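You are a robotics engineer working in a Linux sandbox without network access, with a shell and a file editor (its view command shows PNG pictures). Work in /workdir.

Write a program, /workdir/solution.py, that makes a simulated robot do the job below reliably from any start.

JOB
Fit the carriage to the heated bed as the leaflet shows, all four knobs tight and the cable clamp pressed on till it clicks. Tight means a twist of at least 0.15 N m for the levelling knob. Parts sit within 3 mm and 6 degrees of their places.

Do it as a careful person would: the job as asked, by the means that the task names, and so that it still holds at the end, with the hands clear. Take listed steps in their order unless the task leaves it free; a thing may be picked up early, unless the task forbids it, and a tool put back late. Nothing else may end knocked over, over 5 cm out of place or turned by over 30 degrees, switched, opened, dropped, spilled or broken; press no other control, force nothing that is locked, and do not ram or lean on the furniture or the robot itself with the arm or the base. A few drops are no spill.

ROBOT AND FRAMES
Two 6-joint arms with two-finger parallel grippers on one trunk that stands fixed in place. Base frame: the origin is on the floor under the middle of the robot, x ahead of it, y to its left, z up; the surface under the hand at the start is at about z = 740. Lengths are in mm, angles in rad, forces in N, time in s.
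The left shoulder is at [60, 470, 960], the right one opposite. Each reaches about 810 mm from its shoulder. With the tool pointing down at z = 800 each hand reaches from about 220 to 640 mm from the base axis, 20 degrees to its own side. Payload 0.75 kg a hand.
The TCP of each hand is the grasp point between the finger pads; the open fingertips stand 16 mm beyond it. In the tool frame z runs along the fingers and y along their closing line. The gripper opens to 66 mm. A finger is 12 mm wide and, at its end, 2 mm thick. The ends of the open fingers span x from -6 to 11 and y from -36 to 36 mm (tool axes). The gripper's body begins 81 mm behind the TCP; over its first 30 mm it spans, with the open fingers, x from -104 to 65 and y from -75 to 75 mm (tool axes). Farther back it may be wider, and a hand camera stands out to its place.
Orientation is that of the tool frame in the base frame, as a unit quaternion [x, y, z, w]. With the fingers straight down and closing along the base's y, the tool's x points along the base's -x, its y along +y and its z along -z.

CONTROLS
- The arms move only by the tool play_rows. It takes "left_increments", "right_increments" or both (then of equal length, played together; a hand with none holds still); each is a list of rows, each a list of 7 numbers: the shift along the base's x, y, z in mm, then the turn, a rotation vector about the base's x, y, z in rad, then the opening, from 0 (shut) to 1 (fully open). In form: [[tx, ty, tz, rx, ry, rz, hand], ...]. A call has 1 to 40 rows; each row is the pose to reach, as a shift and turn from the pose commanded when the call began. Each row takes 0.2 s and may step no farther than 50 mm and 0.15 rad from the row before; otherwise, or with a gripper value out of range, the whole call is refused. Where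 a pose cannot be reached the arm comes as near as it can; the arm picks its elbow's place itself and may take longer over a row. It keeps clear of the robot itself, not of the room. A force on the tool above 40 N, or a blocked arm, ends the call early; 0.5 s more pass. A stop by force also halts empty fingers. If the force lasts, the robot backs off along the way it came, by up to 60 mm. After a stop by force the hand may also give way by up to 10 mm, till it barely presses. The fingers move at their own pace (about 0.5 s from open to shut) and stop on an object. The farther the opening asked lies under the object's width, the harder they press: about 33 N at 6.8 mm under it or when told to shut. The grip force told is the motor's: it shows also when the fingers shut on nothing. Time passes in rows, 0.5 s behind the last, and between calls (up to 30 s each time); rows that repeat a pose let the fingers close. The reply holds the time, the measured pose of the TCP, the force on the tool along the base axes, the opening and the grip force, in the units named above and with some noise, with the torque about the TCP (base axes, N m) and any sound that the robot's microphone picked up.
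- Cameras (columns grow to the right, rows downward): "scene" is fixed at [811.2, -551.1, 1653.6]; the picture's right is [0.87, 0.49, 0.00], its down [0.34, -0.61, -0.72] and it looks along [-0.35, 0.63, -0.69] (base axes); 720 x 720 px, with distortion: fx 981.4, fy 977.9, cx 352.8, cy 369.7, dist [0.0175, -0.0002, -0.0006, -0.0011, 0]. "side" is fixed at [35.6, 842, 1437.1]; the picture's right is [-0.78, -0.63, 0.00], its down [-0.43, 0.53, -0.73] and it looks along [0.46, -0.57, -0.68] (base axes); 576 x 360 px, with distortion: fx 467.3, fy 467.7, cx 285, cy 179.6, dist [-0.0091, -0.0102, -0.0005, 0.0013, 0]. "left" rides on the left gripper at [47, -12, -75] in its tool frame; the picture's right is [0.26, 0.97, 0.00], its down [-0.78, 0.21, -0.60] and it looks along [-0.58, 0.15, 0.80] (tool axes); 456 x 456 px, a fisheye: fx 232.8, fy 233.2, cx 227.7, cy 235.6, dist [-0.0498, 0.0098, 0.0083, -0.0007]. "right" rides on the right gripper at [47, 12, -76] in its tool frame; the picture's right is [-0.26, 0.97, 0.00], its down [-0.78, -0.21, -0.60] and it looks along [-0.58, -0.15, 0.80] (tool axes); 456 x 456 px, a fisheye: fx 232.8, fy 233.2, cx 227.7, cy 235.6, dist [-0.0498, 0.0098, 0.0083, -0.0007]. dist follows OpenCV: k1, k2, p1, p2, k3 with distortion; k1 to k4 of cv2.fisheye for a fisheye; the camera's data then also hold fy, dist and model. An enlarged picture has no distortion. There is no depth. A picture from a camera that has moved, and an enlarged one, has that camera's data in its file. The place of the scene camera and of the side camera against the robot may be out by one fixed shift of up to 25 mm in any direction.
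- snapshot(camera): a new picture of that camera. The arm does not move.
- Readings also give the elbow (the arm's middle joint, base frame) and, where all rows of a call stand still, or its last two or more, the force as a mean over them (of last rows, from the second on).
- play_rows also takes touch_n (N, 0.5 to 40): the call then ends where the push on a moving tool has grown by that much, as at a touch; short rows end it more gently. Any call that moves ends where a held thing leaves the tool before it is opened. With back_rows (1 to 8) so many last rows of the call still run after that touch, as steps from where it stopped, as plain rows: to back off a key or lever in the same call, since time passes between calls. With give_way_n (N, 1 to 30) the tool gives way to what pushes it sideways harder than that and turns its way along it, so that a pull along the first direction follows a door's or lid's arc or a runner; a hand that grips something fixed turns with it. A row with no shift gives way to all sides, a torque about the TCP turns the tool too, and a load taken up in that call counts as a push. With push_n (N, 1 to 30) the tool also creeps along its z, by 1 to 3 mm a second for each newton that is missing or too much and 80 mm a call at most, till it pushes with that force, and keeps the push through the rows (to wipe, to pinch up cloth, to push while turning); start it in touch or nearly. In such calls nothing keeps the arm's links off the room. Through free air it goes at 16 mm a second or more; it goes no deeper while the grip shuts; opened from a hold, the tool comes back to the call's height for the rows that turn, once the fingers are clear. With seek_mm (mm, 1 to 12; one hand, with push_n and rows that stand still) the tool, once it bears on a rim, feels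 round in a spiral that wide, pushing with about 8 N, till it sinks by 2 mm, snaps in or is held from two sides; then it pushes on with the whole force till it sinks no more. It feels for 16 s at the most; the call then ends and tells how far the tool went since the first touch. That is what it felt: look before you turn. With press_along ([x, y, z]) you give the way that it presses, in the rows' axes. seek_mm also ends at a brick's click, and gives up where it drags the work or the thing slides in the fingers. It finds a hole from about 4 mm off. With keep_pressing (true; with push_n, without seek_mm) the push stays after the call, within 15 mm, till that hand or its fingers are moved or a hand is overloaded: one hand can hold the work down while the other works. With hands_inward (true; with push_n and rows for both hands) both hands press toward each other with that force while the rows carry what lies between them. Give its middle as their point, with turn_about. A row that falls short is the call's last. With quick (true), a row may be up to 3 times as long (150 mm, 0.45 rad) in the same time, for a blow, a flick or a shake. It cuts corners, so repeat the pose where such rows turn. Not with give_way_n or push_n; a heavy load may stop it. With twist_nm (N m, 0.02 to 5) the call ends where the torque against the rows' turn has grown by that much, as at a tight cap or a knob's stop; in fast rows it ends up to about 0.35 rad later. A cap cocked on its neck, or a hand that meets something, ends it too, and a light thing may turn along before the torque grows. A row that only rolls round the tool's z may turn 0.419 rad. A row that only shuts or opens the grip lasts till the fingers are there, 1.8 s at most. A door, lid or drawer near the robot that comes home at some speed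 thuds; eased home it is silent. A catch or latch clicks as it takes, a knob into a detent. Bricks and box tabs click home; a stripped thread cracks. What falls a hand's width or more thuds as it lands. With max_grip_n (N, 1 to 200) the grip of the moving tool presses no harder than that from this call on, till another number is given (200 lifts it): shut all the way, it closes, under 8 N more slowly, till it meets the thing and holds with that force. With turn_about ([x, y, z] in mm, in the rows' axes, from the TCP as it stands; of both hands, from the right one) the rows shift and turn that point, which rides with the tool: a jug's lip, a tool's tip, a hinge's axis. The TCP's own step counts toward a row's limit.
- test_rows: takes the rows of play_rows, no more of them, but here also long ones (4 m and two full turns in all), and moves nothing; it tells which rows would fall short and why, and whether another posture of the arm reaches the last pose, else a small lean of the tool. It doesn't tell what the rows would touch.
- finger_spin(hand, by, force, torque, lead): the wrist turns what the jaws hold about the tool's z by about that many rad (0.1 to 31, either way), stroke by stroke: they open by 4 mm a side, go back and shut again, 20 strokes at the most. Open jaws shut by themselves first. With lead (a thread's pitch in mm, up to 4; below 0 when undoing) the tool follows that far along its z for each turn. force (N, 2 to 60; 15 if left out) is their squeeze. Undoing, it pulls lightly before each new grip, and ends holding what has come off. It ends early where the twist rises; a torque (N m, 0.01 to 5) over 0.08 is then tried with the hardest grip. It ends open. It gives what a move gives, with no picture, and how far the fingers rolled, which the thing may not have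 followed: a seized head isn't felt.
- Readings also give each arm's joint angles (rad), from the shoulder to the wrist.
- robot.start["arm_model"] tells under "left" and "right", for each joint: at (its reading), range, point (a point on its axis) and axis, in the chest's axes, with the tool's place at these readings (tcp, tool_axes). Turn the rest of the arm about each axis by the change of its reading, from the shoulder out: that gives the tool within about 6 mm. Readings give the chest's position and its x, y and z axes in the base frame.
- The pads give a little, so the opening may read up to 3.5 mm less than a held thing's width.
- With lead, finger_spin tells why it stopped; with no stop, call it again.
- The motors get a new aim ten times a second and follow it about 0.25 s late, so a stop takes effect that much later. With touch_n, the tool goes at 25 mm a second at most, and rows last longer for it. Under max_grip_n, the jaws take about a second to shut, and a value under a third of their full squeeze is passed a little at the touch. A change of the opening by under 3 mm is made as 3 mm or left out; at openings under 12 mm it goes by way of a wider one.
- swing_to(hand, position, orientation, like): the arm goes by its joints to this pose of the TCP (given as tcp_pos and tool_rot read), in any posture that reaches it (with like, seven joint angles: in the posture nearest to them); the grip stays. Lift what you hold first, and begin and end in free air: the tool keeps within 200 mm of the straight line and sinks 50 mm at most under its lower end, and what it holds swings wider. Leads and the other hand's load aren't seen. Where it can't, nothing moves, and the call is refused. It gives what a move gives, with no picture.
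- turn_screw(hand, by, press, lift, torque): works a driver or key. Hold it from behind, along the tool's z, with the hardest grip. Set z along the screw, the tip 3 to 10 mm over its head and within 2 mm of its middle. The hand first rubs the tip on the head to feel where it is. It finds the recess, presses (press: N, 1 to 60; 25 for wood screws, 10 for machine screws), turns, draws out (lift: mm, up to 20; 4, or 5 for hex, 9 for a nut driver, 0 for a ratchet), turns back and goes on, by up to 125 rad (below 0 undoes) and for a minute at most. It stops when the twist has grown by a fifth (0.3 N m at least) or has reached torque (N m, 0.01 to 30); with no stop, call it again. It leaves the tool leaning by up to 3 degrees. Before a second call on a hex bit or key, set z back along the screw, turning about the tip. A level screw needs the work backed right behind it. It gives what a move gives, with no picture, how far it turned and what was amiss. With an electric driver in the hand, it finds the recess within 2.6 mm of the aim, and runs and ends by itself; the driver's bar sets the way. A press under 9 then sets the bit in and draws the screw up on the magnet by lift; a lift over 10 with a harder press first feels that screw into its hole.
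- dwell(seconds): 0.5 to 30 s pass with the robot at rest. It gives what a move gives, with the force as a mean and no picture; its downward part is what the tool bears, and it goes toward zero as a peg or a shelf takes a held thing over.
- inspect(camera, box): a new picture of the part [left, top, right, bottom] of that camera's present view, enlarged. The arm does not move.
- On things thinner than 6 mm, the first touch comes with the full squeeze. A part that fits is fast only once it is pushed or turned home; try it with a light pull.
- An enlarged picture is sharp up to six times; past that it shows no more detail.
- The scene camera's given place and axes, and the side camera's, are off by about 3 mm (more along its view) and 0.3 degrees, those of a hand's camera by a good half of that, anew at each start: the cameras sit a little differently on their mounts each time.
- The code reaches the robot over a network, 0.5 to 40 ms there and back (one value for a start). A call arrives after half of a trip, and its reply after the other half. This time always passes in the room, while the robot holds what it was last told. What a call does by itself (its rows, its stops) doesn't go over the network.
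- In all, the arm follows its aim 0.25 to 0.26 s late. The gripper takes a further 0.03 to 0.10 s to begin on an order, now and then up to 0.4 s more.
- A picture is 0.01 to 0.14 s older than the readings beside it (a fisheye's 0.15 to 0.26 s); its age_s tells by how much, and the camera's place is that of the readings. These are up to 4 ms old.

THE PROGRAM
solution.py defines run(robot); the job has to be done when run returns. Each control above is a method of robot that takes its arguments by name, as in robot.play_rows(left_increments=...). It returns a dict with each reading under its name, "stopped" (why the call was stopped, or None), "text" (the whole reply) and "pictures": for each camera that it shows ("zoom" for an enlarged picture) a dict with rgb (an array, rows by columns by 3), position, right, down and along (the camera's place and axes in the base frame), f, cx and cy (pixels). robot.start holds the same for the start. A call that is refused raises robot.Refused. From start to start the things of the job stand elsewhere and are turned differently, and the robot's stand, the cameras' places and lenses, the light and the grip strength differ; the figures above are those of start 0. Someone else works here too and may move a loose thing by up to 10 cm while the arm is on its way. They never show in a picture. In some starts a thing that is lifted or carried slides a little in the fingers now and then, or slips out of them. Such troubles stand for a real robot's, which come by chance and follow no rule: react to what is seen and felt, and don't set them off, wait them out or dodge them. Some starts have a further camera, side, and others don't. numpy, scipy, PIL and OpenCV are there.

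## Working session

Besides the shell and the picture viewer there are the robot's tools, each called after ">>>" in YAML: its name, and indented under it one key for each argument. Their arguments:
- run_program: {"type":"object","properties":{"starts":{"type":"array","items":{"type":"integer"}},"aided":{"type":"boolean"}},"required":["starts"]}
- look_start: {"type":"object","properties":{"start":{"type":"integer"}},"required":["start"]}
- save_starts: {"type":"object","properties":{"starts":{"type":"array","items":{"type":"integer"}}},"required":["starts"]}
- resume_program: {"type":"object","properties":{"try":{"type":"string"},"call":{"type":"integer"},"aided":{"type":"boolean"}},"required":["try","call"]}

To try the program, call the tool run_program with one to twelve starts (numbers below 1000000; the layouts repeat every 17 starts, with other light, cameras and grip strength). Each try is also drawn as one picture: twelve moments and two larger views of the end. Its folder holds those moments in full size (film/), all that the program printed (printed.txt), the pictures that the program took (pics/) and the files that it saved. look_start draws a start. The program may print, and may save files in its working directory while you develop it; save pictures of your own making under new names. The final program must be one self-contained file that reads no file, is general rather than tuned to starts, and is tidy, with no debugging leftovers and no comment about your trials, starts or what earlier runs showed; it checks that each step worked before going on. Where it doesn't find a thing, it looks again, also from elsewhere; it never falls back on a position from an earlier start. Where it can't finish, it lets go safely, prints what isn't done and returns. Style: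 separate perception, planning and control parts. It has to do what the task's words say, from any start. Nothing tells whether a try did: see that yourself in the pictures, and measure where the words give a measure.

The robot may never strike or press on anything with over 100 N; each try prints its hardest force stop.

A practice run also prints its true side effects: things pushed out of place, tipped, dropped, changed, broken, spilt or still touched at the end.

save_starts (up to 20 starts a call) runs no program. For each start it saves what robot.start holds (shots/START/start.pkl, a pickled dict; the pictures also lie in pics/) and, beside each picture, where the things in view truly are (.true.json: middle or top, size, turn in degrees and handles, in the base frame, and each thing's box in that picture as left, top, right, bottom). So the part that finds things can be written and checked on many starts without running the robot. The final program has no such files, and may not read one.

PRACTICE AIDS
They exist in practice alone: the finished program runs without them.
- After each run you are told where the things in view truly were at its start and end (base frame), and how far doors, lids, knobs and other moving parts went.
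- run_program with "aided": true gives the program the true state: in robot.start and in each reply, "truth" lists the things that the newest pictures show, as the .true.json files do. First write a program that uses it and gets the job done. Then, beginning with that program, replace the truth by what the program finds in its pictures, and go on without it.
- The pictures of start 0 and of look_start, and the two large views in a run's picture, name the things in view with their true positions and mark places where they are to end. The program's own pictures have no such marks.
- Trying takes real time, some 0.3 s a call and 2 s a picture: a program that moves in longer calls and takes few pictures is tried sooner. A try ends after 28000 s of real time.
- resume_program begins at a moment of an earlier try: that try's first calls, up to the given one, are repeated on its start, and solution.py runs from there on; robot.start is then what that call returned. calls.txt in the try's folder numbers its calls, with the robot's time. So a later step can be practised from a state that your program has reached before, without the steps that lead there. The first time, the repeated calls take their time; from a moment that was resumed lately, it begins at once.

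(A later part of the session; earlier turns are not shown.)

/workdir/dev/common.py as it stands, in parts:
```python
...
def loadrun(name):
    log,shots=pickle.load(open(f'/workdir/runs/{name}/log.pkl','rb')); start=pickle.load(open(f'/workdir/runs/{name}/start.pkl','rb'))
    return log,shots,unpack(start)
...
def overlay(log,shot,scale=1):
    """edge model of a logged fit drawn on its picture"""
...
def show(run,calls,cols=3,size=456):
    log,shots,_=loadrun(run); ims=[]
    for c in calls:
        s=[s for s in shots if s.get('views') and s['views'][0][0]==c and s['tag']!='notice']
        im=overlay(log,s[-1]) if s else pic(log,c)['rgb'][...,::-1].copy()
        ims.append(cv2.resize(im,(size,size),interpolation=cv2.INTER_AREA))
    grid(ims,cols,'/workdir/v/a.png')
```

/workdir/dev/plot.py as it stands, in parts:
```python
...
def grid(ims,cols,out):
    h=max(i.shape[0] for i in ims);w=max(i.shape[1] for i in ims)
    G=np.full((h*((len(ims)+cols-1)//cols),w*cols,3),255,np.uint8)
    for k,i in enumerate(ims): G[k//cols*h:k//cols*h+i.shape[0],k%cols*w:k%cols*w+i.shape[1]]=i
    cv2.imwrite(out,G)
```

```bash
cd /workdir; cut -c1-190 runs/031_start23/trace.txt | grep -vE "standing|sight " | head -260
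```

```text
[6 12]calibrate left
[41 85]survey
[61 112]known knob(437,148) riage(490,560) clamp(484,-67) pacer(404,90) pacer(454,40) knob(363,163) knob(520,34) knob(591,109) pacer(299,108) pacer(339,-5) leaflet 651
[61 112]===== carry_out 0 cable clamp T(474,298,758 y-82 t0)
[61 112] fetch
[61 112]  bring_near [484.86 -67.76 743.15]
[62 121]   calibrate right
[105 174]   pick right [484.86 -67.76 743.15]
[119 192]     settle 8 [ 0.11 0.36 -0.04]
[120 194]    gripped right 35.4 tilt 0.00 open 51 yaw 0.22
[124 196]    held 1.00/108 [ 0.95 0.05 -0.88 -0.86 0.63 -0.36]
[124 196]   put_down right
[140 213]    lower 14 end [ 1.61 -1.47 -0.15 -0.31 0.19 -0.09 6.33]
[140 213]    release right
[144 223]  pick left [393.39 11.47 740. ]
[158 245]    settle 7 [ 0.6 -0.11 -1.06]
[159 246]   gripped left 35.4 tilt 0.00 open 51 yaw 0.22
[163 249]   held 0.99/107 [-0.24 0.4 -0.41 0.98 0.19 0.42]
[163 249] land
[167 256]  held 0.95/103 [ 0.02 -0.04 0.14 -0.15 -1.22 -0.12]
[167 256]  bed True 1.00/688 [-0.38 -0.18 -0.29 0.12 0.03 0.03]
[176 268]  settle 9 [0.31 0.1 1.47]
[179 269]  held 0.92/99 [-0.18 -0.12 0.37 -0.48 0.21 -0.2 ]
[179 269]  bed True 1.00/500 [-0.34 -0.31 0.18 0.08 -0.36 -0.12]
[194 279]  thread 15 end [ 0.66 -0.33 4.44 0.21 -1.4 0.1 0.78] at entry [0.26 0.13 0.25 0.05]
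[201 286]  lower 7 end [ 0.11 -0.04 -0.23 0.19 -1.32 0.03 6.02]
[204 287]  held 1.00/108 [ 0.02 0.07 -0.11 0.28 0.2 0.13]
[204 287]  bed True 1.00/482 [ 0.17 -0.04 0.2 -0. 0.12 0.06]
[204 287] release left
[207 290] see_seated
[209 291]  bed True 0.99/674 [ 0.09 0.21 -0.29 0.18 -0.02 0.05]
[210 291] click
[211 293]  see_seated
[213 294]   bed True 0.99/672 [ 0. 0.03 0.09 -0.11 0.09 -0.03]
[220 301]  settle 4 [0.21 0. 0.55]
[221 302]  press 1 [541.59 315.48 778.87] [-3.1, 0.1, 3.8]
[222 302]  press 2 [541.12 315.87 776.94] [0.3, 0.1, 5.4]
[223 303]  press 4 [541.16 315.84 776.71] [2.3, -0.8, 8.9]
[224 304]  press 8 [541.17 315.93 776.71] [-2.3, 1.9, 12.5]
[225 304]  press 12 [541.13 316.05 776.52] [2.6, -0.3, 17.0]
[226 305]   ! swing_to {'hand': 'left', 'position': [527.5065691236249, 313.0918120641794, 755.2835689038552], 'orientation': [-0.05536421546730005, 0.998023737564315, -0.005855485797838148,
[226 305]  press 16 [541.31 316.02 775.28] [10.5, -2.9, 19.5]
[229 309]  see_seated
[231 310]   bed True 1.00/682 [-0.12 0.16 -0. -0.04 -0.01 -0.04]
[232 310]===== carry_out 1 spacer T(474,298,758 y-82 t0)
[232 310] fetch
[232 310]  pick left [299.32 108.86 742.78]
[245 327]    settle 8 [-0.73 0.12 -1.01]
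[246 329]   gripped left 13.7 tilt 0.00 open 31 yaw 0.13
[250 332]   held 0.71/78 [-0.06 0.31 -0.17 0.3 -0.18 0. ]
[250 332] land
[254 340]  held 0.69/76 [ 0.03 -0.03 -0.15 -0.01 0.19 0. ]
[254 340]  bed True 0.86/507 [ 0.66 -0.23 -0.12 -0.08 0.29 -0.03]
[257 343]  settle 3 [0.28 0.18 1.73]
[260 344]  held 0.71/78 [-0.01 0.01 0.04 -0. -0.06 0. ]
[260 344]  bed True 0.89/451 [-0.14 -0.06 0.09 -0.04 -0.02 0.07]
[276 356]  thread 16 end [ 0.31 -0.14 5.07 -0.7 -1.71 0.09 0.07] at entry [-0.23 0.09 0.08 1.54]
[291 369]  lower 15 end [-0.62 0.09 0.01 -0.62 -1.34 0.16 7.46]
[294 370]  held 0.48/52 [-0.77 0.36 2.23 -0.42 -2. -0.01]
[294 370]  bed True 1.00/307 [ 0.62 -0.38 0.38 0.05 -0.1 0.03]
[294 370] release left
[297 374] see_seated
[299 375]  bed True 0.84/532 [-0.03 -0.11 -0.41 0.03 0.05 0.05]
[300 375]===== carry_out 2 spacer T(475,298,758 y-82 t0)
[300 375] fetch
[300 375]  pick left [404.09 90.32 740.26]
[313 390]    settle 8 [-0.01 0.11 -1.85]
[314 392]   gripped left 13.7 tilt 0.00 open 31 yaw -0.68
[318 395]   held 0.70/77 [ 0.07 0.2 -0.4 -0.86 0.04 0. ]
[318 395] land
[323 407]  held 0.57/63 [ 0. 0.01 -0.06 0.03 -0.05 0. ]
[323 407]  bed True 0.77/675 [-0.79 -0.18 0.07 -0.3 0.14 -0.09]
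[328 413]  settle 5 [0.81 0.03 1.3 ]
[331 414]  held 0.55/60 [ 0.03 -0.02 0.03 -0.08 -0.04 0. ]
[331 414]  bed True 0.72/611 [-0. -0.26 0.07 -0.06 0.06 -0.11]
[343 423]  thread 12 end [-0.15 -0.09 -0.01 -0.19 -1.25 0. 4.02]
[346 424]  held 0.56/62 [-0.04 0. -0.02 -0.04 0.09 0. ]
[346 424]  bed True 0.74/508 [-0.07 0.1 0.19 -0.08 0.16 0.09]
[351 428]  held 0.59/64 [ 0.63 -0.32 1.5 -0.3 1.27 -0.01]
[351 428]  bed True 0.75/700 [-0.37 0.63 -0.42 0.14 -0.31 -0.06]
[358 436]  settle 7 [ 0.18 -0.45 1.73]
[361 437]  held 0.56/61 [ 0.07 0.03 0.05 0.12 -0.09 0. ]
[361 437]  bed True 0.75/614 [-0.21 -0.08 0.37 -0.11 0.16 -0.06]
[379 450]  thread 18 end [ 0.64 -0.05 4.4 -0.85 -1.54 0.14 1.07] at entry [-0.04 0.1 0.28 -0.42]
[392 462]  lower 13 end [-0.28 0.09 0.02 -0.84 -1.55 0.36 9.09]
[395 463]  held 0.38/41 [-0.06 -0.08 0.19 -0.4 0.11 0.01]
[395 463]  bed True 0.67/367 [ 0.25 -0.29 0.06 -0.07 0.12 0. ]
[395 463] release left
[398 468] see_seated
[400 468]  bed True 0.82/627 [ 0.31 0.28 0.17 -0.01 -0.16 0.09]
[401 468]===== carry_out 3 spacer T(475,298,758 y-82 t0)
[401 468] fetch
[401 468]  pick left [339.72 -6. 740.22]
[413 498]    settle 5 [-0.68 0.58 0.87]
[414 500]   gripped left 13.7 tilt 0.00 open 31 yaw 2.40
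[418 503]   held 0.55/60 [-0.28 -0.04 -0.85 -0.18 -0.59 -0. ]
[418 503] land
[423 518]  held 0.66/73 [-0.01 -0.03 0.07 0. 0.02 -0. ]
[423 518]  bed True 0.97/518 [-0.42 0.49 -0.83 0.22 -0.17 0.1 ]
[430 527]  settle 7 [ 0.68 -0.54 1.54]
[433 528]  held 0.65/71 [ 0.02 -0.02 -0.02 -0.1 -0.08 -0. ]
[433 528]  bed True 1.00/447 [-0.3 -0.28 0.2 0.1 -0.02 -0.06]
[447 538]  thread 14 end [ 0.93 -0.1 4.64 -0.07 -1.27 0.02 1.17] at entry [0.74 0.11 0.04 1.03]
[458 548]  lower 11 end [ 0.85 0.11 0.06 -0.11 -1.64 0.05 1.64]
[461 549]  held 0.46/51 [-0.41 -0.84 1.98 1.23 0.4 -0.03]
[461 549]  bed True 1.00/316 [-0.07 -0.36 0.38 0.11 -0.03 0.03]
[461 549] release left
[464 553] see_seated
[466 554]  bed True 0.97/486 [ 0.33 0.36 -0.32 -0.3 0.09 0.07]
[467 554]===== carry_out 4 spacer T(474,298,758 y-82 t0)
[467 554] fetch
[467 554]  pick left [454.43 40.45 742.13]
[478 570]    settle 6 [-0.83 -0.12 -0.93]
[479 571]   gripped left 14.4 tilt 0.00 open 31 yaw 0.94
[483 574]   held 0.63/69 [-0.22 0.07 -0.57 0.06 -0.27 -0. ]
[483 574] land
[488 588]  held 0.77/85 [ 0.03 0.04 0.24 -0.14 -0.04 -0. ]
[488 588]  bed True 0.91/627 [ 0.9 0.37 1.27 0.36 -0.2 -0.03]
[494 594]  settle 6 [-0.28 0.7 1.3 ]
[497 596]  held 0.79/87 [-0.03 -0.03 -0.14 0.02 -0.01 -0. ]
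[497 596]  bed True 0.90/582 [-0.02 -0.05 0.13 0.13 -0.04 -0.02]
[516 609]  thread 19 end [-0.16 0.07 0.68 -0.67 -1.08 0.15 4.48] at entry [-0.17 -0.13 0.14 -0.2 ]
[519 610]  held 0.77/85 [ 0.48 0.82 1.87 -0.93 -0.2 0.01]
[519 610]  bed True 0.90/532 [ 0.29 -0.14 0.06 -0.02 0.01 -0.01]
[524 614]  held 0.78/86 [-0.03 -0.03 -0.08 -0.07 0.07 -0. ]
[524 614]  bed True 0.91/635 [-0.89 0.68 -0.01 -0.1 0.06 -0.53]
[530 621]  settle 6 [-1.09 -0.46 1.04]
[533 622]  held 0.78/85 [ 0.01 -0. 0.02 -0.06 -0.02 -0. ]
[533 622]  bed True 0.87/578 [ 0.08 0.17 0.03 0.09 -0.02 -0.09]
[548 632]  thread 15 end [ 0.78 0.05 5.55 -0.97 -1.34 0.35 0.06] at entry [-0.18 -0.09 0.36 1.4 ]
[561 644]  lower 13 end [ 0.17 -0.21 -0.31 -0.95 -1.37 0.42 7.15]
[564 645]  held 0.33/36 [ 0.74 1.06 1.35 0.87 -1.89 -0.06]
[564 645]  TROUBLE in land it lies askew in the fingers
[564 645] withdraw
[564 645]  put_down left
[576 659]   lower 9 end [-0.33 -0.26 -3.45 0.34 0.03 -0. 6.52]
[576 659]   release left
[582 671] bed True 0.96/268 [-0.53 1.71 -2.93 -0.3 -0.26 -0.43]
[582 671] survey
[591 688] known knob(437,148) riage(490,560) knob(363,163) knob(520,34) knob(591,109) pacer(335,235) leaflet 651
[591 688] see_seated
[593 689]  bed True 0.75/163 [ 1.21 0.06 3.8 -0.05 -0.62 -0.25]
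[593 689] fetch
[593 689]  pick left [335.33 235.26 740. ]
[605 704]    settle 6 [-0.54 -0.02 -0.02]
[606 706]   gripped left 13.5 tilt 0.00 open 31 yaw -0.15
[610 709]   held 0.70/77 [ 0.32 0.21 0.14 -0.07 -0.3 -0. ]
[610 709] land
[614 717]  held 0.76/84 [-0.08 -0.03 -0.12 -0.06 0.19 -0. ]
[614 717]  bed True 0.91/647 [-1.54 -0.98 -1. 0.28 0.82 0.14]
[617 721]  settle 3 [-0.16 0.84 1.57]
[620 722]  held 0.75/82 [ 0. -0.02 -0.03 0.03 -0.02 -0. ]
[620 722]  bed True 0.90/598 [ 0.03 -0.16 0.05 0.1 -0.01 -0.04]
[654 746]  thread 34 end [ 1.43 -0.97 4.5 -1.5 -1.66 0.23 1.58] at entry [ 0.15 -0.49 0.3 -0.02]
[665 756]  lower 11 end [ 1.51 -0.68 0.92 -1.89 -2.3 0.23 2.02]
[668 757]  held 0.33/36 [ 1.21 1.85 2.9 0.65 -1.37 -0.08]
[668 757]  TROUBLE in land it lies askew in the fingers
[668 757] withdraw
[668 757]  put_down left
[681 771]   lower 10 end [-0.84 -0.25 -2.36 0.43 0.06 0.13 6.65]
[681 771]   release left
[687 784] bed True 0.95/266 [-0.28 1.96 -2.92 0.29 -0.06 -0.4 ]
[687 784] survey
[696 801] known knob(437,148) riage(490,560) knob(363,163) knob(520,34) knob(591,109) pacer(335,235) leaflet 651
[696 801] see_seated
[698 802]  bed True 0.80/175 [ 0.96 0.14 3.02 -0.66 -0.8 -0.3 ]
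[698 802] fetch
[698 802]  pick left [335.84 235.25 740. ]
[709 816]    settle 5 [-0.6 -0.25 0.92]
[710 818]   gripped left 13.9 tilt 0.00 open 31 yaw -0.09
[714 821]   held 0.73/80 [-0.09 0.34 0.09 -0.44 -0.63 -0. ]
[714 821] land
[718 829]  held 0.78/86 [-0.06 -0.06 -0.09 -0.16 0.13 -0. ]
[718 829]  bed True 0.91/655 [-1.66 -1.08 -0.19 0.31 0.96 0.11]
[725 836]  settle 7 [-0.44 -1.37 1.18]
[728 837]  held 0.77/85 [ 0.02 -0.02 0.01 -0.05 -0.08 0. ]
[728 837]  bed True 0.91/596 [-0.15 0.01 -0.08 -0.03 0.06 -0.04]
[743 848]  thread 15 end [ 0.76 -0.74 5.37 -1.15 -0.97 0.36 1.24] at entry [-0.42 -0.1 0.35 0.07]
[754 858]  lower 11 end [ 0.86 -0.61 1.02 -1.3 -1.31 0.43 2.51]
[757 859]  held 0.42/46 [ 1.14 1.77 2.94 1.17 -1.89 -0.08]
[757 859]  bed True 0.83/386 [ 0.17 0.02 0.09 -0.16 0.2 0.02]
[757 859] release left
[760 863] see_seated
[762 864]  bed True 0.90/648 [-0.12 -0. -0.03 -0.13 -0.08 -0.01]
[763 864]===== carry_out 5 carriage T(472,301,758 y-84 t0)
[763 864] fetch
[763 864]  pick left [490.62 560.82 742.7 ]
[773 880]    settle 5 [-0.06 0.28 0.69]
[774 881]   gripped left 11.4 tilt 0.00 open 20 yaw 0.17
[778 884]   held 0.99/152 [ 0.32 0.71 1.86 -0.29 -2.34 0.19]
[778 884] land
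[783 890]  held 0.91/139 [-0.05 0.14 0.74 -0.2 -0.46 0. ]
[783 890]  bed True 0.88/265 [-0.49 0.28 -1.01 0.04 0.64 0.11]
[786 893]  settle 3 [-1.04 -0.4 1.77]
[789 894]  held 0.87/133 [-0.07 -0.02 0.16 -0.14 -0.04 -0.02]
[789 894]  bed True 0.86/246 [ 0.09 -0.05 -0.14 0.05 -0.05 -0. ]
[805 905]  thread 16 end [-1.45 0.93 -3.92 -0.54 -0.96 -0.17 8.25]
[808 906]  held 0.84/132 [ 1.05 -0.15 0.56 -0.83 -4.3 -0.19]
[808 906]  bed True 0.88/269 [ 0.14 0.2 -0.15 0.02 -0.08 -0.03]
[813 910]  held 0.89/141 [ 0.19 0.12 0.14 0.47 -0.69 0.08]
[813 910]  bed True 0.86/233 [ 0.05 -0.21 0.29 0.38 -0.06 -0.03]
[816 914]  settle 3 [-0.3 0.8 1.38]
[819 914]  held 0.86/137 [-0.02 -0.03 -0.24 0.07 0.22 0. ]
[819 914]  bed True 0.83/231 [-0.16 0.15 0.05 0.09 -0.13 -0.05]
[838 928]  thread 19 end [-0.86 0.37 -1.91 -0.36 -1.83 0.05 5.06]
[841 929]  held 0.86/139 [ 1.22 -0.32 0.59 -0.82 -5.03 -0.09]
[841 929]  bed True 0.88/252 [ 0.06 0.12 -0.37 -0.42 0.21 0.09]
[846 933]  held 0.91/149 [ 0.13 0.32 -0.05 1.57 -0.34 -0.08]
[846 933]  bed True 0.84/213 [ 0.24 -0.24 0.45 0.61 -0.32 -0.08]
[850 937]  settle 4 [0.69 0.17 1.31]
[853 938]  held 0.89/146 [-0.02 0. 0.44 0.16 -0.34 0. ]
[853 938]  bed True 0.81/212 [-0.41 0.17 -0.24 -0.25 0.28 0.01]
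[870 950]  thread 17 end [-1.14 0.84 -2.44 -0.35 -0.65 0.04 5.82]
[873 951]  held 0.85/146 [ 1.07 -0.16 -0.22 -0.54 -3.81 0.07]
[873 951]  bed True 0.84/234 [-0.12 0.14 -0.45 -0.3 0.05 -0.01]
[878 955]  held 0.92/159 [ 0. 0.1 -0.79 0.89 0.26 -0.08]
[878 955]  bed True 0.82/189 [ 0.35 -0.01 0.35 0.27 -0.22 0.02]
[882 959]  settle 4 [ 1.46 -1.02 0.92]
[885 960]  held 0.91/156 [-0.01 0.03 -0.02 0.1 0.05 -0.02]
[885 960]  bed True 0.82/212 [-0.39 -0.17 -0.28 -0.21 0.16 -0.05]
[902 972]  thread 17 end [-0.56 0.34 -1.45 -0.21 -0.96 0.15 4.65]
[905 973]  held 0.89/153 [ 0.94 0.01 0.13 -0.16 -3.54 0.14]
[905 973]  bed True 0.81/210 [ 0.08 0.08 -0.21 0.02 -0.02 0.05]
[910 977]  held 0.97/167 [ 0.02 -0.21 -0.94 0.13 0.57 -0.03]
[910 977]  bed True 0.80/172 [ 0.1 -0.21 0.12 0.2 0.1 -0.11]
[914 981]  settle 4 [ 0.57 0.84 -0.16]
[917 982]  held 0.94/161 [-0. 0.05 0.16 0.12 -0.12 0.03]
[917 982]  bed True 0.79/197 [-0.21 0.29 -0.11 -0.15 -0.06 0.11]
[932 993]  thread 15 end [-0.7 0.31 -0.96 -0.33 -1.24 0.18 4.08]
[935 994]  held 0.95/163 [ 0.97 -0.21 0.14 -0.27 -3.33 -0.14]
[935 994]  bed True 0.80/203 [ 0.17 -0.1 0.03 -0.08 -0.09 -0.04]
[940 997]  held 0.95/164 [ 0.01 0.24 -0.04 0.75 -0.14 0.04]
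[940 997]  bed True 0.78/159 [ 0.13 -0.14 -0.01 0.41 0.33 -0.14]
[944 1001]  settle 4 [-0.29 0.72 1.73]
[947 1002]  held 0.93/160 [ 0.03 0.01 -0.13 0.06 0.15 0.01]
[947 1002]  bed True 0.77/171 [-0.26 0.03 0.41 -0.16 -0.22 0.11]
[979 1025]  thread 32 end [ 1.06 -0.58 5.78 -0.84 -2.54 -0.2 -2.56] at entry [ 1.02 -0.41 0.12 -2.58]
[986 1031]  lower 7 end [ 0.22 -0.02 0.35 -0.47 -2.47 0.29 4.25]
[989 1032]  held 0.88/147 [ 0.65 -0.44 0.93 -0.48 -4.01 0.23]
[989 1032]  bed True 0.76/210 [ 0.48 -0.23 -0.05 -0.25 -0.3 0.02]
[989 1032] release left
[992 1036] see_seated
[994 1037]  bed True 0.79/220 [ 0.23 0.25 0.23 -0.01 -0.26 0.06]
[995 1037]===== carry_out 6 knob T(472,300,758 y-84 t0)
[995 1037] fetch
[995 1037]  pick left [363.35 163.46 742.08]
[1007 1053]    settle 7 [-0.31 -0.33 -0.94]
[1008 1054]   gripped left 36.1 tilt 0.00 open 52 yaw 0.23
[1012 1057]   held 0.80/174 [-0.39 0.14 0.51 -0.04 0.23 -0.17]
[1012 1057] land
[1016 1064]  held 0.88/191 [ 0.08 0.03 -0.08 0.09 -0.14 0.04]
[1016 1064]  bed True 0.87/175 [ 0.21 -0.45 -0.21 -0.05 0.23 0.07]
[1020 1069]  settle 4 [0.53 0.31 1.7 ]
[1023 1070]  held 0.88/191 [-0. -0. 0.01 -0.03 -0.02 0.01]
[1023 1070]  bed True 0.85/165 [-0.06 -0.18 0.58 -0.02 0.08 -0.04]
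[1063 1098]  thread 40 end [ 1.44 -0.15 4.75 -0.72 -1.65 0.08 -1.15] at entry [ 0.22 0.02 0.03 -0.66]
[1066 1099]  held 0.89/193 [ 0.31 -0.1 0.09 -0.6 -2.27 0.18]
[1066 1099]  bed True 0.82/154 [-0.16 -0. -0.42 -0.17 -0.16 -0.18]
[1066 1099] release left
[1069 1102] see_seated
```

View /workdir/runs/031_start23/film.png

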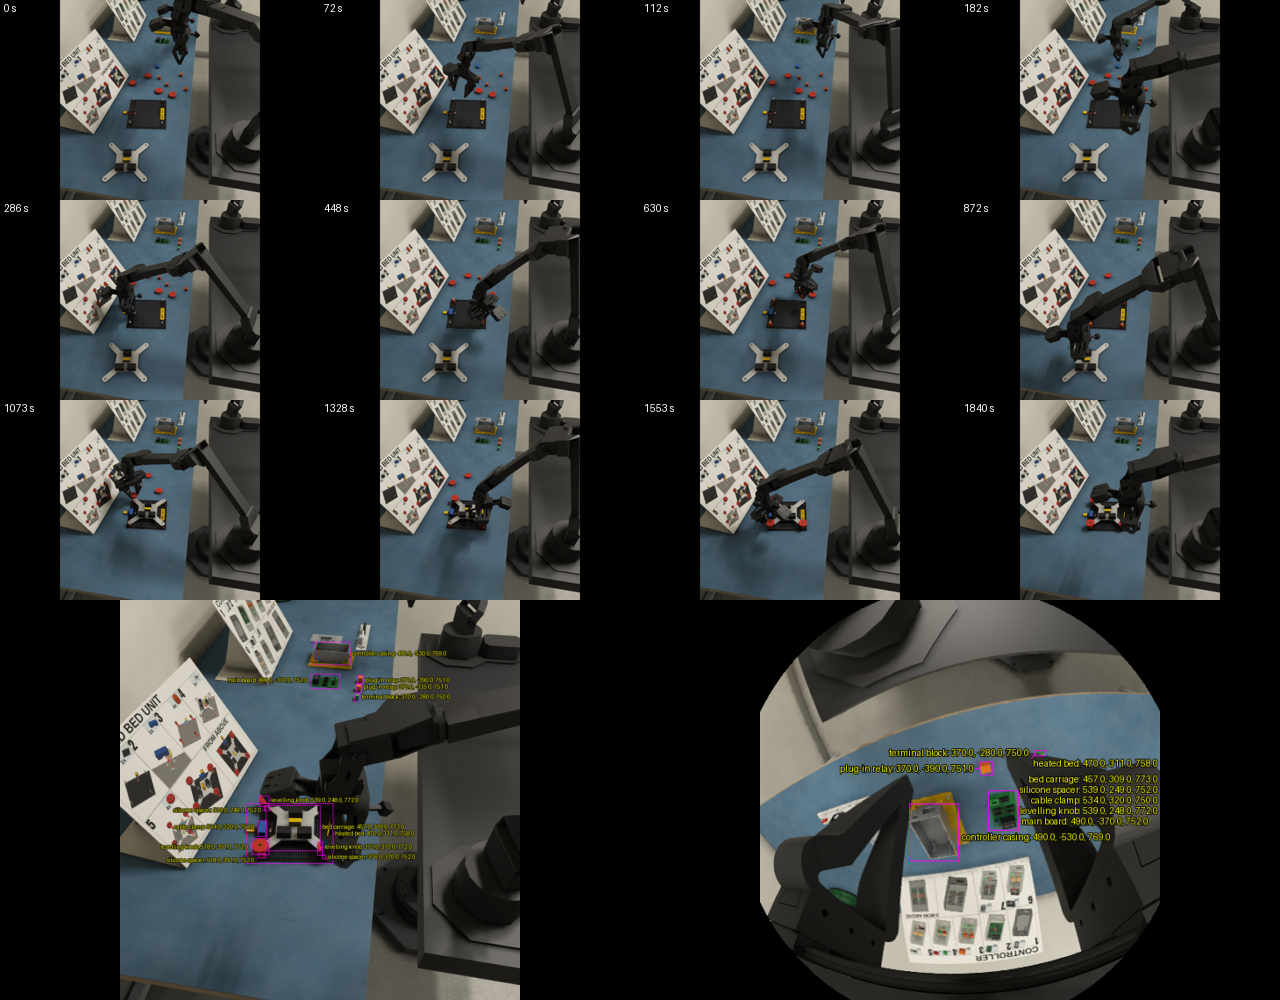

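```bash
cd /workdir && cut -c1-170 runs/031_start23/trace.txt | grep -vE "sight " | awk -F'[][ ]' '$2>1066' | grep -vE "standing|settle|gripped" | head -130
```

```text
[1069 1102] see_seated
[1071 1104]  bed True 0.78/166 [ 0.02 0.16 0.16 0.24 -0.04 0.08]
[1072 1104] tighten
[1073 1105]  see_seated
[1075 1106]   bed True 0.84/171 [-0.41 0.03 0.02 -0.09 0.21 0.07]
[1086 1119]  roll True (0.4,) -2.75 w 36.1 T 0.05 lag -5.1
[1093 1130]  roll True (0.4,) -2.74 w 35.1 T 0.08 lag -9.5
[1110 1150]  roll True (0.4,) -2.75 w 36.1 T 0.05 lag -2.5
[1121 1164]  roll True (0.4,) -2.74 w 35.2 T 0.09 lag -7.6
[1128 1175]  roll True (0.4,) -2.74 w 36.1 T 0.1 lag -9.4
[1135 1186]  roll True (0.4,) -2.74 w 35.2 T 0.1 lag -7.6
[1143 1200]  roll True (0.2,) -2.74 w 36.1 T 0.07 lag -7.8
[1151 1213]   ! play_rows {'twist_nm': 0.22} stopped in row 15 (left hand): the torque grew by the amount asked; the commanded pose is now the measured one None
[1152 1214]  roll False (0.2,) 0.04 w 35.2 T 0.02 lag -2.4
[1158 1218]   ! play_rows {'twist_nm': 0.22} stopped in row 3 (left hand): the torque grew by the amount asked; the commanded pose is now the measured one None
[1159 1219]  roll False (0.2,) -0.08 w 35.2 T 0.05 lag -4.4
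[1164 1222]===== carry_out 7 knob T(471,302,758 y-84 t0)
[1164 1222] fetch
[1164 1222]  pick left [437.2 148.46 742.27]
[1193 1251]   held 0.87/190 [-0.25 0.57 0.21 0.02 0.11 0.12]
[1193 1251] land
[1198 1263]  held 0.72/156 [ 0.01 0.01 0.05 -0.06 -0.15 0.04]
[1198 1263]  bed True 0.73/263 [-1.96 0.94 0.31 -0.76 -0.42 -0.49]
[1206 1270]  held 0.72/156 [ 0.01 -0. 0.01 0.04 0.05 -0.03]
[1206 1270]  bed True 0.72/258 [-0.06 -0.11 -0.14 0.14 0.06 0.01]
[1219 1279]  thread 13 end [ 1.27 -0.4 4.42 -0.24 -1.72 0.12 0.22] at entry [ 0.38 -0.27 0.14 0.99]
[1222 1280]  held 0.61/133 [ 0.2 -0.14 0.02 -0.74 -1.07 -0.01]
[1222 1280]  bed True 0.67/227 [ 0.13 0.23 -0.17 0.32 0.54 -0.1 ]
[1222 1280] release left
[1225 1284] see_seated
[1227 1285]  bed True 0.76/272 [ 0.04 -0.13 0.11 -0.29 -0.38 0.06]
[1228 1285] tighten
[1229 1286]  see_seated
[1231 1287]   bed True 0.77/273 [-0.08 0.09 0.31 -0.06 -0.2 0.05]
[1242 1302]  roll True (0.4,) -2.74 w 36.1 T 0.14 lag -12.0
[1250 1314]  roll True (0.4,) -2.74 w 35.1 T 0.01 lag -8.7
[1259 1328]  roll True (0.4,) -2.74 w 36.1 T 0.0 lag -7.1
[1267 1340]  roll True (0.4,) -2.74 w 35.2 T 0.08 lag -10.8
[1274 1356]  roll True (0.2,) -2.74 w 36.1 T 0.13 lag -12.0
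[1282 1374]  roll True (0.2,) -2.74 w 35.2 T 0.12 lag -6.8
[1291 1393]   ! play_rows {'twist_nm': 0.22} stopped in row 28 (left hand): the torque grew by the amount asked; the commanded pose is now the measured one None
[1292 1393]  roll False (0.2,) -2.58 w 36.1 T 0.02 lag -4.0
[1299 1402]   ! play_rows {'twist_nm': 0.22} stopped in row 3 (left hand): the torque grew by the amount asked; the commanded pose is now the measured one None
[1300 1403]  roll False (0.2,) 2.57 w 36.1 T 0.05 lag -4.9
[1305 1408]===== carry_out 8 knob T(473,310,758 y-81 t0)
[1305 1408] fetch
[1305 1408]  pick left [520.32 34.29 743.06]
[1322 1433]   held 0.78/175 [ 0.79 -0.25 0.68 0.03 -0.23 0. ]
[1322 1433] land
[1326 1442]  held 0.79/176 [ 0.03 -0.05 0.02 -0.03 -0.09 -0.02]
[1326 1442]  bed True 0.96/150 [ 2.03 7.39 -0.86 0.71 0.32 3.3 ]
[1336 1452]  held 0.79/177 [ 0.01 0.02 -0.02 -0.02 -0.02 -0.02]
[1336 1452]  bed True 0.97/154 [-0.14 -0.28 0.1 0.06 -0.12 -0.03]
[1350 1462]  thread 14 end [ 1.54 -0.24 4.56 -0.05 -1.87 -0.16 0.89] at entry [ 0.13 -0.04 -0.15 0.46]
[1353 1463]  held 0.85/189 [ 0.32 -0.1 -0.33 -0.29 -2.32 -0. ]
[1353 1463]  bed True 0.99/134 [-0.78 -0.16 0.04 -0.05 -0.14 0.1 ]
[1353 1463] release left
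[1356 1467] see_seated
[1358 1468]  bed True 0.99/160 [ 0.62 0.09 -0.2 0.02 0.15 0.1 ]
[1359 1468] tighten
[1360 1470]  see_seated
[1362 1472]   bed True 0.95/180 [-0.26 0.33 -0.16 0.06 0.29 0.14]
[1370 1482]  roll True (0.4,) -2.74 w 35.1 T 0.08 lag -7.2
[1381 1497]  roll True (0.4,) -2.74 w 36.1 T 0.09 lag -9.4
[1401 1519]  roll True (0.4,) -2.75 w 35.2 T 0.03 lag 1.4
[1419 1540]  roll True (0.4,) -2.74 w 36.1 T 0.09 lag -11.2
[1442 1565]  roll True (0.4,) -2.75 w 35.2 T -0.01 lag -0.5
[1453 1583]  roll True (0.2,) -2.75 w 36.1 T -0.01 lag -2.2
[1464 1600]  roll True (0.2,) -2.74 w 35.2 T 0.16 lag -7.3
[1473 1612]   ! play_rows {'twist_nm': 0.22} stopped in row 8 (left hand): the torque grew by the amount asked; the commanded pose is now the measured one None
[1474 1612]  roll False (0.2,) 1.35 w 36.1 T 0.04 lag -5.7
[1483 1620]   ! play_rows {'twist_nm': 0.22} stopped in row 3 (left hand): the torque grew by the amount asked; the commanded pose is now the measured one None
[1484 1621]  roll False (0.2,) 1.21 w 36.1 T 0.01 lag -5.1
[1489 1624]===== carry_out 9 knob T(473,312,758 y-81 t0)
[1489 1624] fetch
[1489 1624]  pick left [591.23 109.87 743.75]
[1508 1647]   held 0.70/157 [-0.64 0.54 0.43 -0.17 0.25 -0.07]
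[1508 1647] land
[1513 1658]  held 0.94/210 [-0.07 -0.25 -0.37 -0.24 0. -5.39]
[1513 1658]  bed True 0.79/226 [ 1.64 2.33 2.55 1.14 -0.53 -0.18]
[1525 1669]  held 0.84/188 [-0.04 -0.06 -0.09 0.02 0.01 -0.03]
[1525 1669]  bed True 0.78/199 [-0.09 0.2 0.2 -0.03 0.02 -0.04]
[1543 1682]  thread 18 end [ 1.81 -0.77 4.86 -0.96 -1.53 0.32 -0.3 ] at entry [-0.08 0.42 0.24 0.19]
[1546 1683]  held 0.81/181 [ 0.02 0.06 0.04 0. -0. -0.09]
[1546 1683]  bed True 0.77/189 [-0.61 0.11 -0.44 -0.26 0.14 -0.12]
[1546 1683] release left
[1549 1686] see_seated
[1551 1687]  bed True 0.85/218 [ 0.79 -0.14 0.44 0.3 0. -0.02]
[1552 1687] tighten
[1553 1690]  see_seated
[1555 1691]   bed True 0.93/276 [-0.38 -0.18 -0.14 -0.44 0.29 0.04]
[1566 1708]  roll True (0.4,) -2.74 w 35.2 T 0.11 lag -7.5
[1575 1721]  roll True (0.4,) -2.74 w 36.1 T 0.02 lag -9.3
[1582 1732]  roll True (0.4,) -2.74 w 35.4 T 0.02 lag -9.2
[1589 1746]  roll True (0.2,) -2.74 w 36.1 T 0.08 lag -7.5
[1598 1762]  roll True (0.2,) -2.75 w 35.4 T 0.12 lag -2.5
[1616 1787]  roll True (0.2,) -2.74 w 36.1 T 0.14 lag -5.2
[1638 1814]   ! play_rows {'twist_nm': 0.22} stopped in row 28 (left hand): the torque grew by the amount asked; the commanded pose is now the measured one None
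[1639 1815]  roll False (0.2,) -2.51 w 35.2 T 0.03 lag -4.8
[1646 1823]   ! play_rows {'twist_nm': 0.22} stopped in row 3 (left hand): the torque grew by the amount asked; the commanded pose is now the measured one None
[1647 1824]  roll False (0.2,) 2.67 w 35.2 T 0.15 lag -9.5
[1652 1828]withdraw
```

```bash
cd /workdir && cat > dev/t48.py <<'E'
exec(open('/workdir/dev/common.py').read())
run=sys.argv[1]; a,b=map(int,sys.argv[2:4]); name=sys.argv[4]
log,shots,start=loadrun(run)
for n,f,k,r in log:
    if a<=n<=b and f in('snapshot',) and r.get('truth'):
        print(n,[(t['centre'],t['yaw'],t['tilt']) for t in r['truth'] if name in t['name']])
for s in shots:
    if s['tag']=='way' and a<=s['n']<=b: print(s['n'],s['name']); print(s['way'])
E
python3 dev/t48.py 031_start23 770 842 carriage; python3 -c "
exec(open('/workdir/dev/common.py').read())
show('031_start23',[777,778,788,789,807,808,988,989,993],3,500)"
```

```text
777 [([489.0, 553.0, 808.0], -81.0, 0)]
782 [([465.0, 298.0, 806.0], -84.0, 2)]
788 [([464.0, 296.0, 796.0], -84.0, 3)]
807 [([463.0, 297.0, 788.0], -84.0, 0)]
812 [([464.0, 297.0, 806.0], -84.0, 3)]
818 [([464.0, 297.0, 797.0], -84.0, 4)]
840 [([461.0, 297.0, 788.0], -84.0, 0)]
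805 thread
[[ -3.58   2.35 -10.92   0.22   0.19   0.05  -0.88]
 [ -3.25   1.97  -8.78   0.14   0.01   0.03  -1.94]
 [ -3.4    1.97  -8.72   0.14   0.03   0.03  -0.81]
 [ -4.02   1.3   -8.5   -0.18   0.15   0.36  -0.17]
 [ -4.09   1.37  -8.34  -0.17   0.16   0.32   0.88]
 [ -3.96   1.    -7.62  -0.28   0.1    0.37   1.35]
 [ -3.81   1.15  -6.81  -0.37  -0.11   0.11   0.84]
 [ -3.77   1.13  -6.83  -0.38  -0.14   0.11   2.05]
 [ -2.16   1.12  -4.52  -0.41  -0.61  -0.18   0.85]
 [ -2.07   1.19  -4.55  -0.45  -0.68  -0.17   1.78]
 [ -1.98   1.18  -4.45  -0.45  -0.7   -0.16   3.  ]
 [ -1.37   0.94  -4.    -0.54  -0.97  -0.17   3.22]
 [ -1.46   0.93  -4.01  -0.54  -0.96  -0.17   4.47]
 [ -1.46   0.93  -4.01  -0.54  -0.96  -0.17   5.76]
 [ -1.45   0.93  -3.92  -0.54  -0.96  -0.17   6.96]
 [ -1.45   0.93  -3.92  -0.54  -0.96  -0.17   8.25]]
838 thread
[[ -4.83   1.24 -11.03   0.23  -0.25  -0.14  -0.83]
 [ -4.52   1.29  -9.86   0.21  -0.36  -0.06  -0.79]
 [ -4.3    1.44  -9.31   0.31  -0.45   0.2   -0.15]
 [ -2.99   0.85  -8.37   0.08  -0.99   0.13  -1.05]
 [ -2.99   0.85  -8.37   0.08  -0.99   0.13   0.23]
 [ -2.98   0.85  -8.29   0.08  -1.     0.13   1.42]
 [ -2.52   1.38  -7.7    0.19  -1.12   0.03   2.08]
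 [ -2.02   1.33  -5.74   0.14  -1.34  -0.     1.07]
 [ -1.58   1.11  -4.89   0.08  -1.46   0.     1.54]
 [ -1.68   1.29  -4.37   0.08  -1.48   0.01   2.02]
 [ -1.28   0.94  -2.96   0.03  -1.62  -0.01   1.93]
 [ -1.27   0.92  -2.87   0.13  -1.66  -0.02   1.82]
 [ -1.32   0.96  -2.82  -0.1   -1.56   0.3    1.78]
 [ -1.24   0.92  -2.87  -0.12  -1.61   0.3    1.64]
 [ -1.06   0.57  -2.97  -0.27  -1.71   0.28   1.26]
 [ -1.11   0.59  -2.95  -0.27  -1.74   0.28   2.31]
 [ -1.11   0.59  -2.87  -0.27  -1.75   0.28   3.51]
 [ -0.88   0.38  -2.07  -0.36  -1.82   0.05   3.94]
 [ -0.86   0.37  -1.91  -0.36  -1.83   0.05   5.06]]Traceback (most recent call last):
  File "<string>", line 3, in <module>
    show('031_start23',[777,778,788,789,807,808,988,989,993],3,500)
    ~~~~^^^^^^^^^^^^^^^^^^^^^^^^^^^^^^^^^^^^^^^^^^^^^^^^^^^^^^^^^^^
  File "<string>", line 38, in show
  File "<string>", line 24, in pic
IndexError: list index out of range
```

View /workdir/v/a.png

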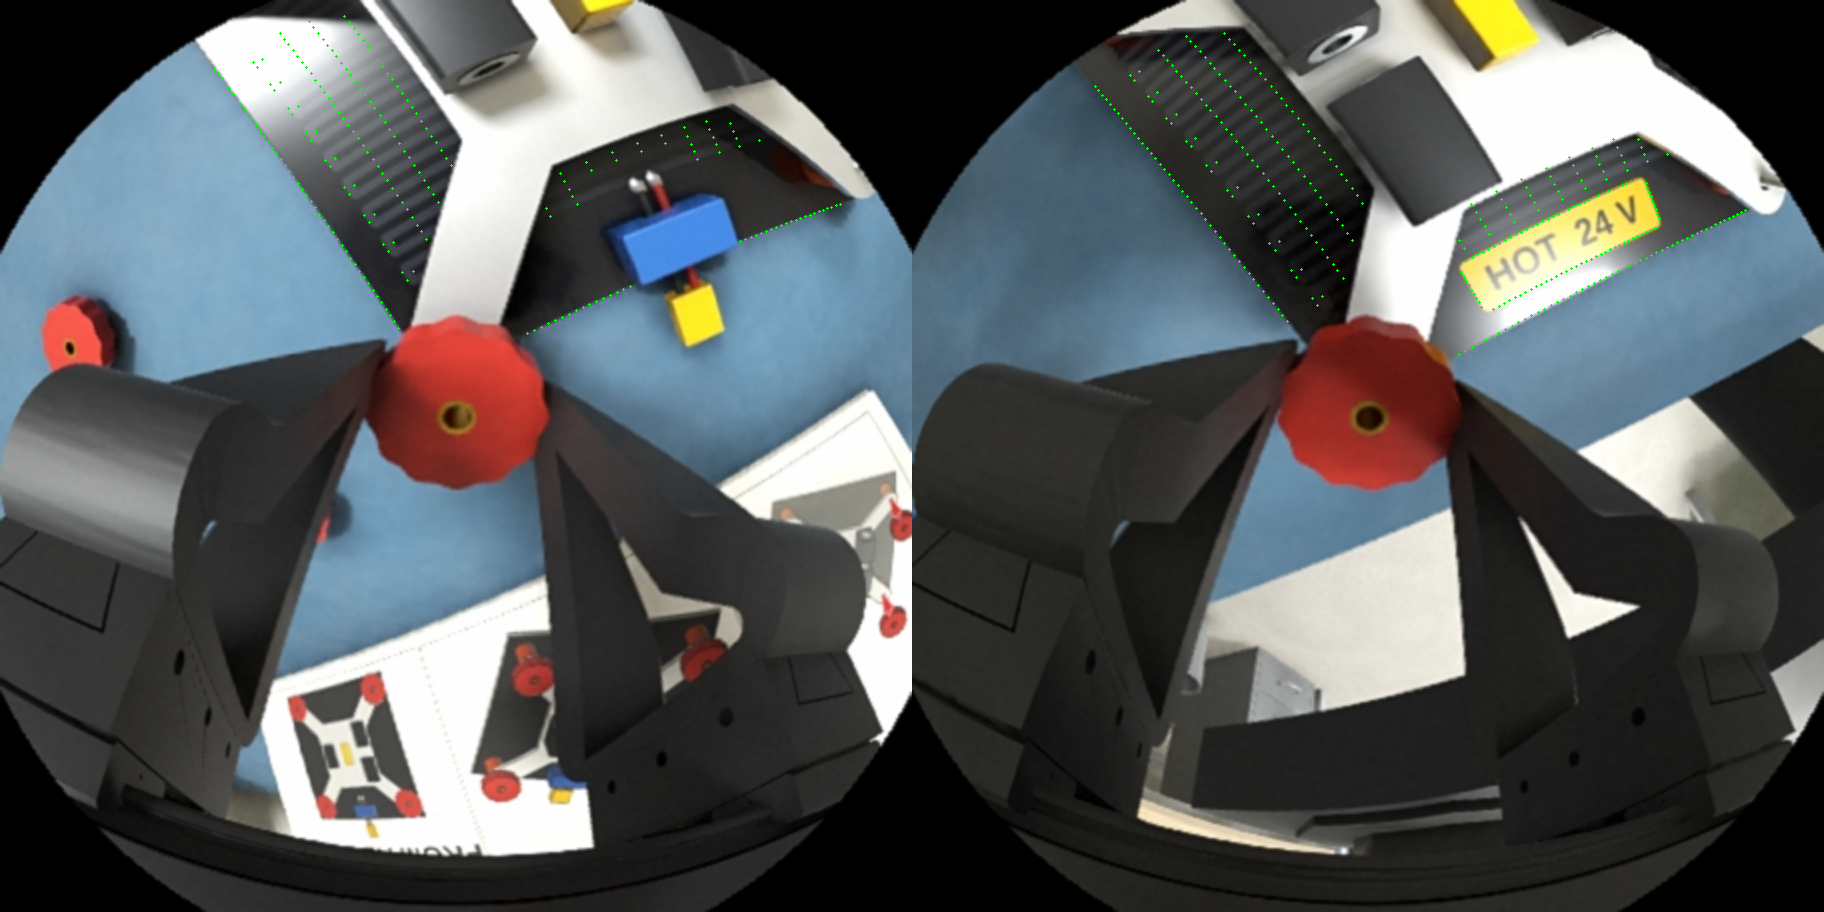

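```bash
cd /workdir && python3 -c "
exec(open('/workdir/dev/common.py').read())
log,shots,_=loadrun('031_start23')
ims=[]
for c in (778,789):
    s=[s for s in shots if s.get('views') and s['views'][0][0]==c and s['tag']=='held'][0]
    im=overlay(log,s); print(im.shape); ims.append(cv2.resize(im,(950,950),interpolation=cv2.INTER_CUBIC))
grid(ims,2,'/workdir/v/a.png')"; grep -n -A22 "carry_out 5" runs/031_start18/trace.txt | cut -c1-150; python3 dev/t48.py 031_start18 500 700 carriage | grep "(" | head -20
```

```text
(456, 456, 3)
(456, 456, 3)
163:[503 597]===== carry_out 5 carriage T(517,291,758 y-94 t0)
164-[503 597] fetch
165-[503 597]  pick left [384.99 519.09 741.91]
166-[508 609]   standing carriage 0.94/180 [384.57 518.32 742.71] [-0.42 -0.77 0.8 ] T(383,510,752 y-76 t0)
167-[515 617]    settle 6 [ 0.12 -0.31 0.63]
168-[516 618]   gripped left 11.4 tilt 0.00 open 20 yaw 0.25
169-[520 621]   held 0.84/120 [-0.32 0.51 0.18 -0.3 -0.91 0.15]
170-[520 621] land
171-[524 626]  held 0.90/129 [-0.03 0.15 0.83 -0.31 -0.55 0.02]
172-[524 626]  bed True 0.87/260 [-0.65 0.26 -1.08 -0.4 0.89 -0.01]
173-[527 630]  settle 3 [-0.76 -0.69 1.71]
174-[530 631]  held 0.89/127 [-0.01 0.03 -0.06 -0.18 0.24 -0.02]
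175-[530 631]  bed True 0.86/253 [ 0.02 -0.12 0.43 0.3 -0.39 -0.06]
176-[546 643]  thread 16 end [-1.04 0.29 -2.44 -0.22 -1.46 -0.09 4.54]
177-[549 644]  held 0.87/125 [ 0.8 -0.44 0.42 -1.5 -3.13 0.1 ]
178-[549 644]  bed True 0.89/266 [ 0.11 0.05 -0.42 -0.38 0.18 0.12]
179-[554 647]  held 0.90/133 [ 0.23 0.18 0.4 0.93 -1.32 0.12]
180-[554 647]  bed True 0.85/232 [ 0.23 -0.21 0.17 0.38 -0.05 -0.11]
181-[558 651]  settle 4 [ 0.79 -0.62 0.73]
182-[561 652]  held 0.88/129 [ 0. 0.11 0.46 0.05 -0.42 0.05]
183-[561 652]  bed True 0.85/238 [-0.22 0.02 0.28 0.03 -0.16 -0. ]
184-[582 668]  thread 21 end [-0.48 0.1 -1.36 -0.21 -0.86 -0.11 4.87]
185-[585 668]  held 0.89/134 [ 0.95 -0.3 0.35 -1.05 -3.75 -0.12]
502 [([383.0, 510.0, 752.0], -76.0, 0)]
507 [([383.0, 510.0, 752.0], -76.0, 0)]
519 [([383.0, 510.0, 810.0], -77.0, 0)]
523 [([508.0, 290.0, 808.0], -94.0, 1)]
529 [([509.0, 289.0, 797.0], -95.0, 2)]
548 [([507.0, 290.0, 788.0], -94.0, 0)]
553 [([508.0, 291.0, 806.0], -94.0, 2)]
560 [([509.0, 288.0, 797.0], -94.0, 2)]
584 [([505.0, 290.0, 788.0], -94.0, 0)]
589 [([507.0, 289.0, 805.0], -94.0, 3)]
595 [([508.0, 289.0, 798.0], -94.0, 3)]
635 [([505.0, 290.0, 773.0], -94.0, 0)]
641 [([505.0, 290.0, 773.0], -94.0, 0)]
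645 [([505.0, 290.0, 773.0], -94.0, 0)]
659 [([505.0, 290.0, 773.0], -94.0, 0)]
663 [([505.0, 290.0, 773.0], -94.0, 0)]
670 [([505.0, 290.0, 773.0], -94.0, 0)]
689 [([505.0, 290.0, 773.0], -94.0, 0)]
695 [([505.0, 290.0, 773.0], -94.0, 0)]
699 [([505.0, 290.0, 773.0], -94.0, 0)]
```

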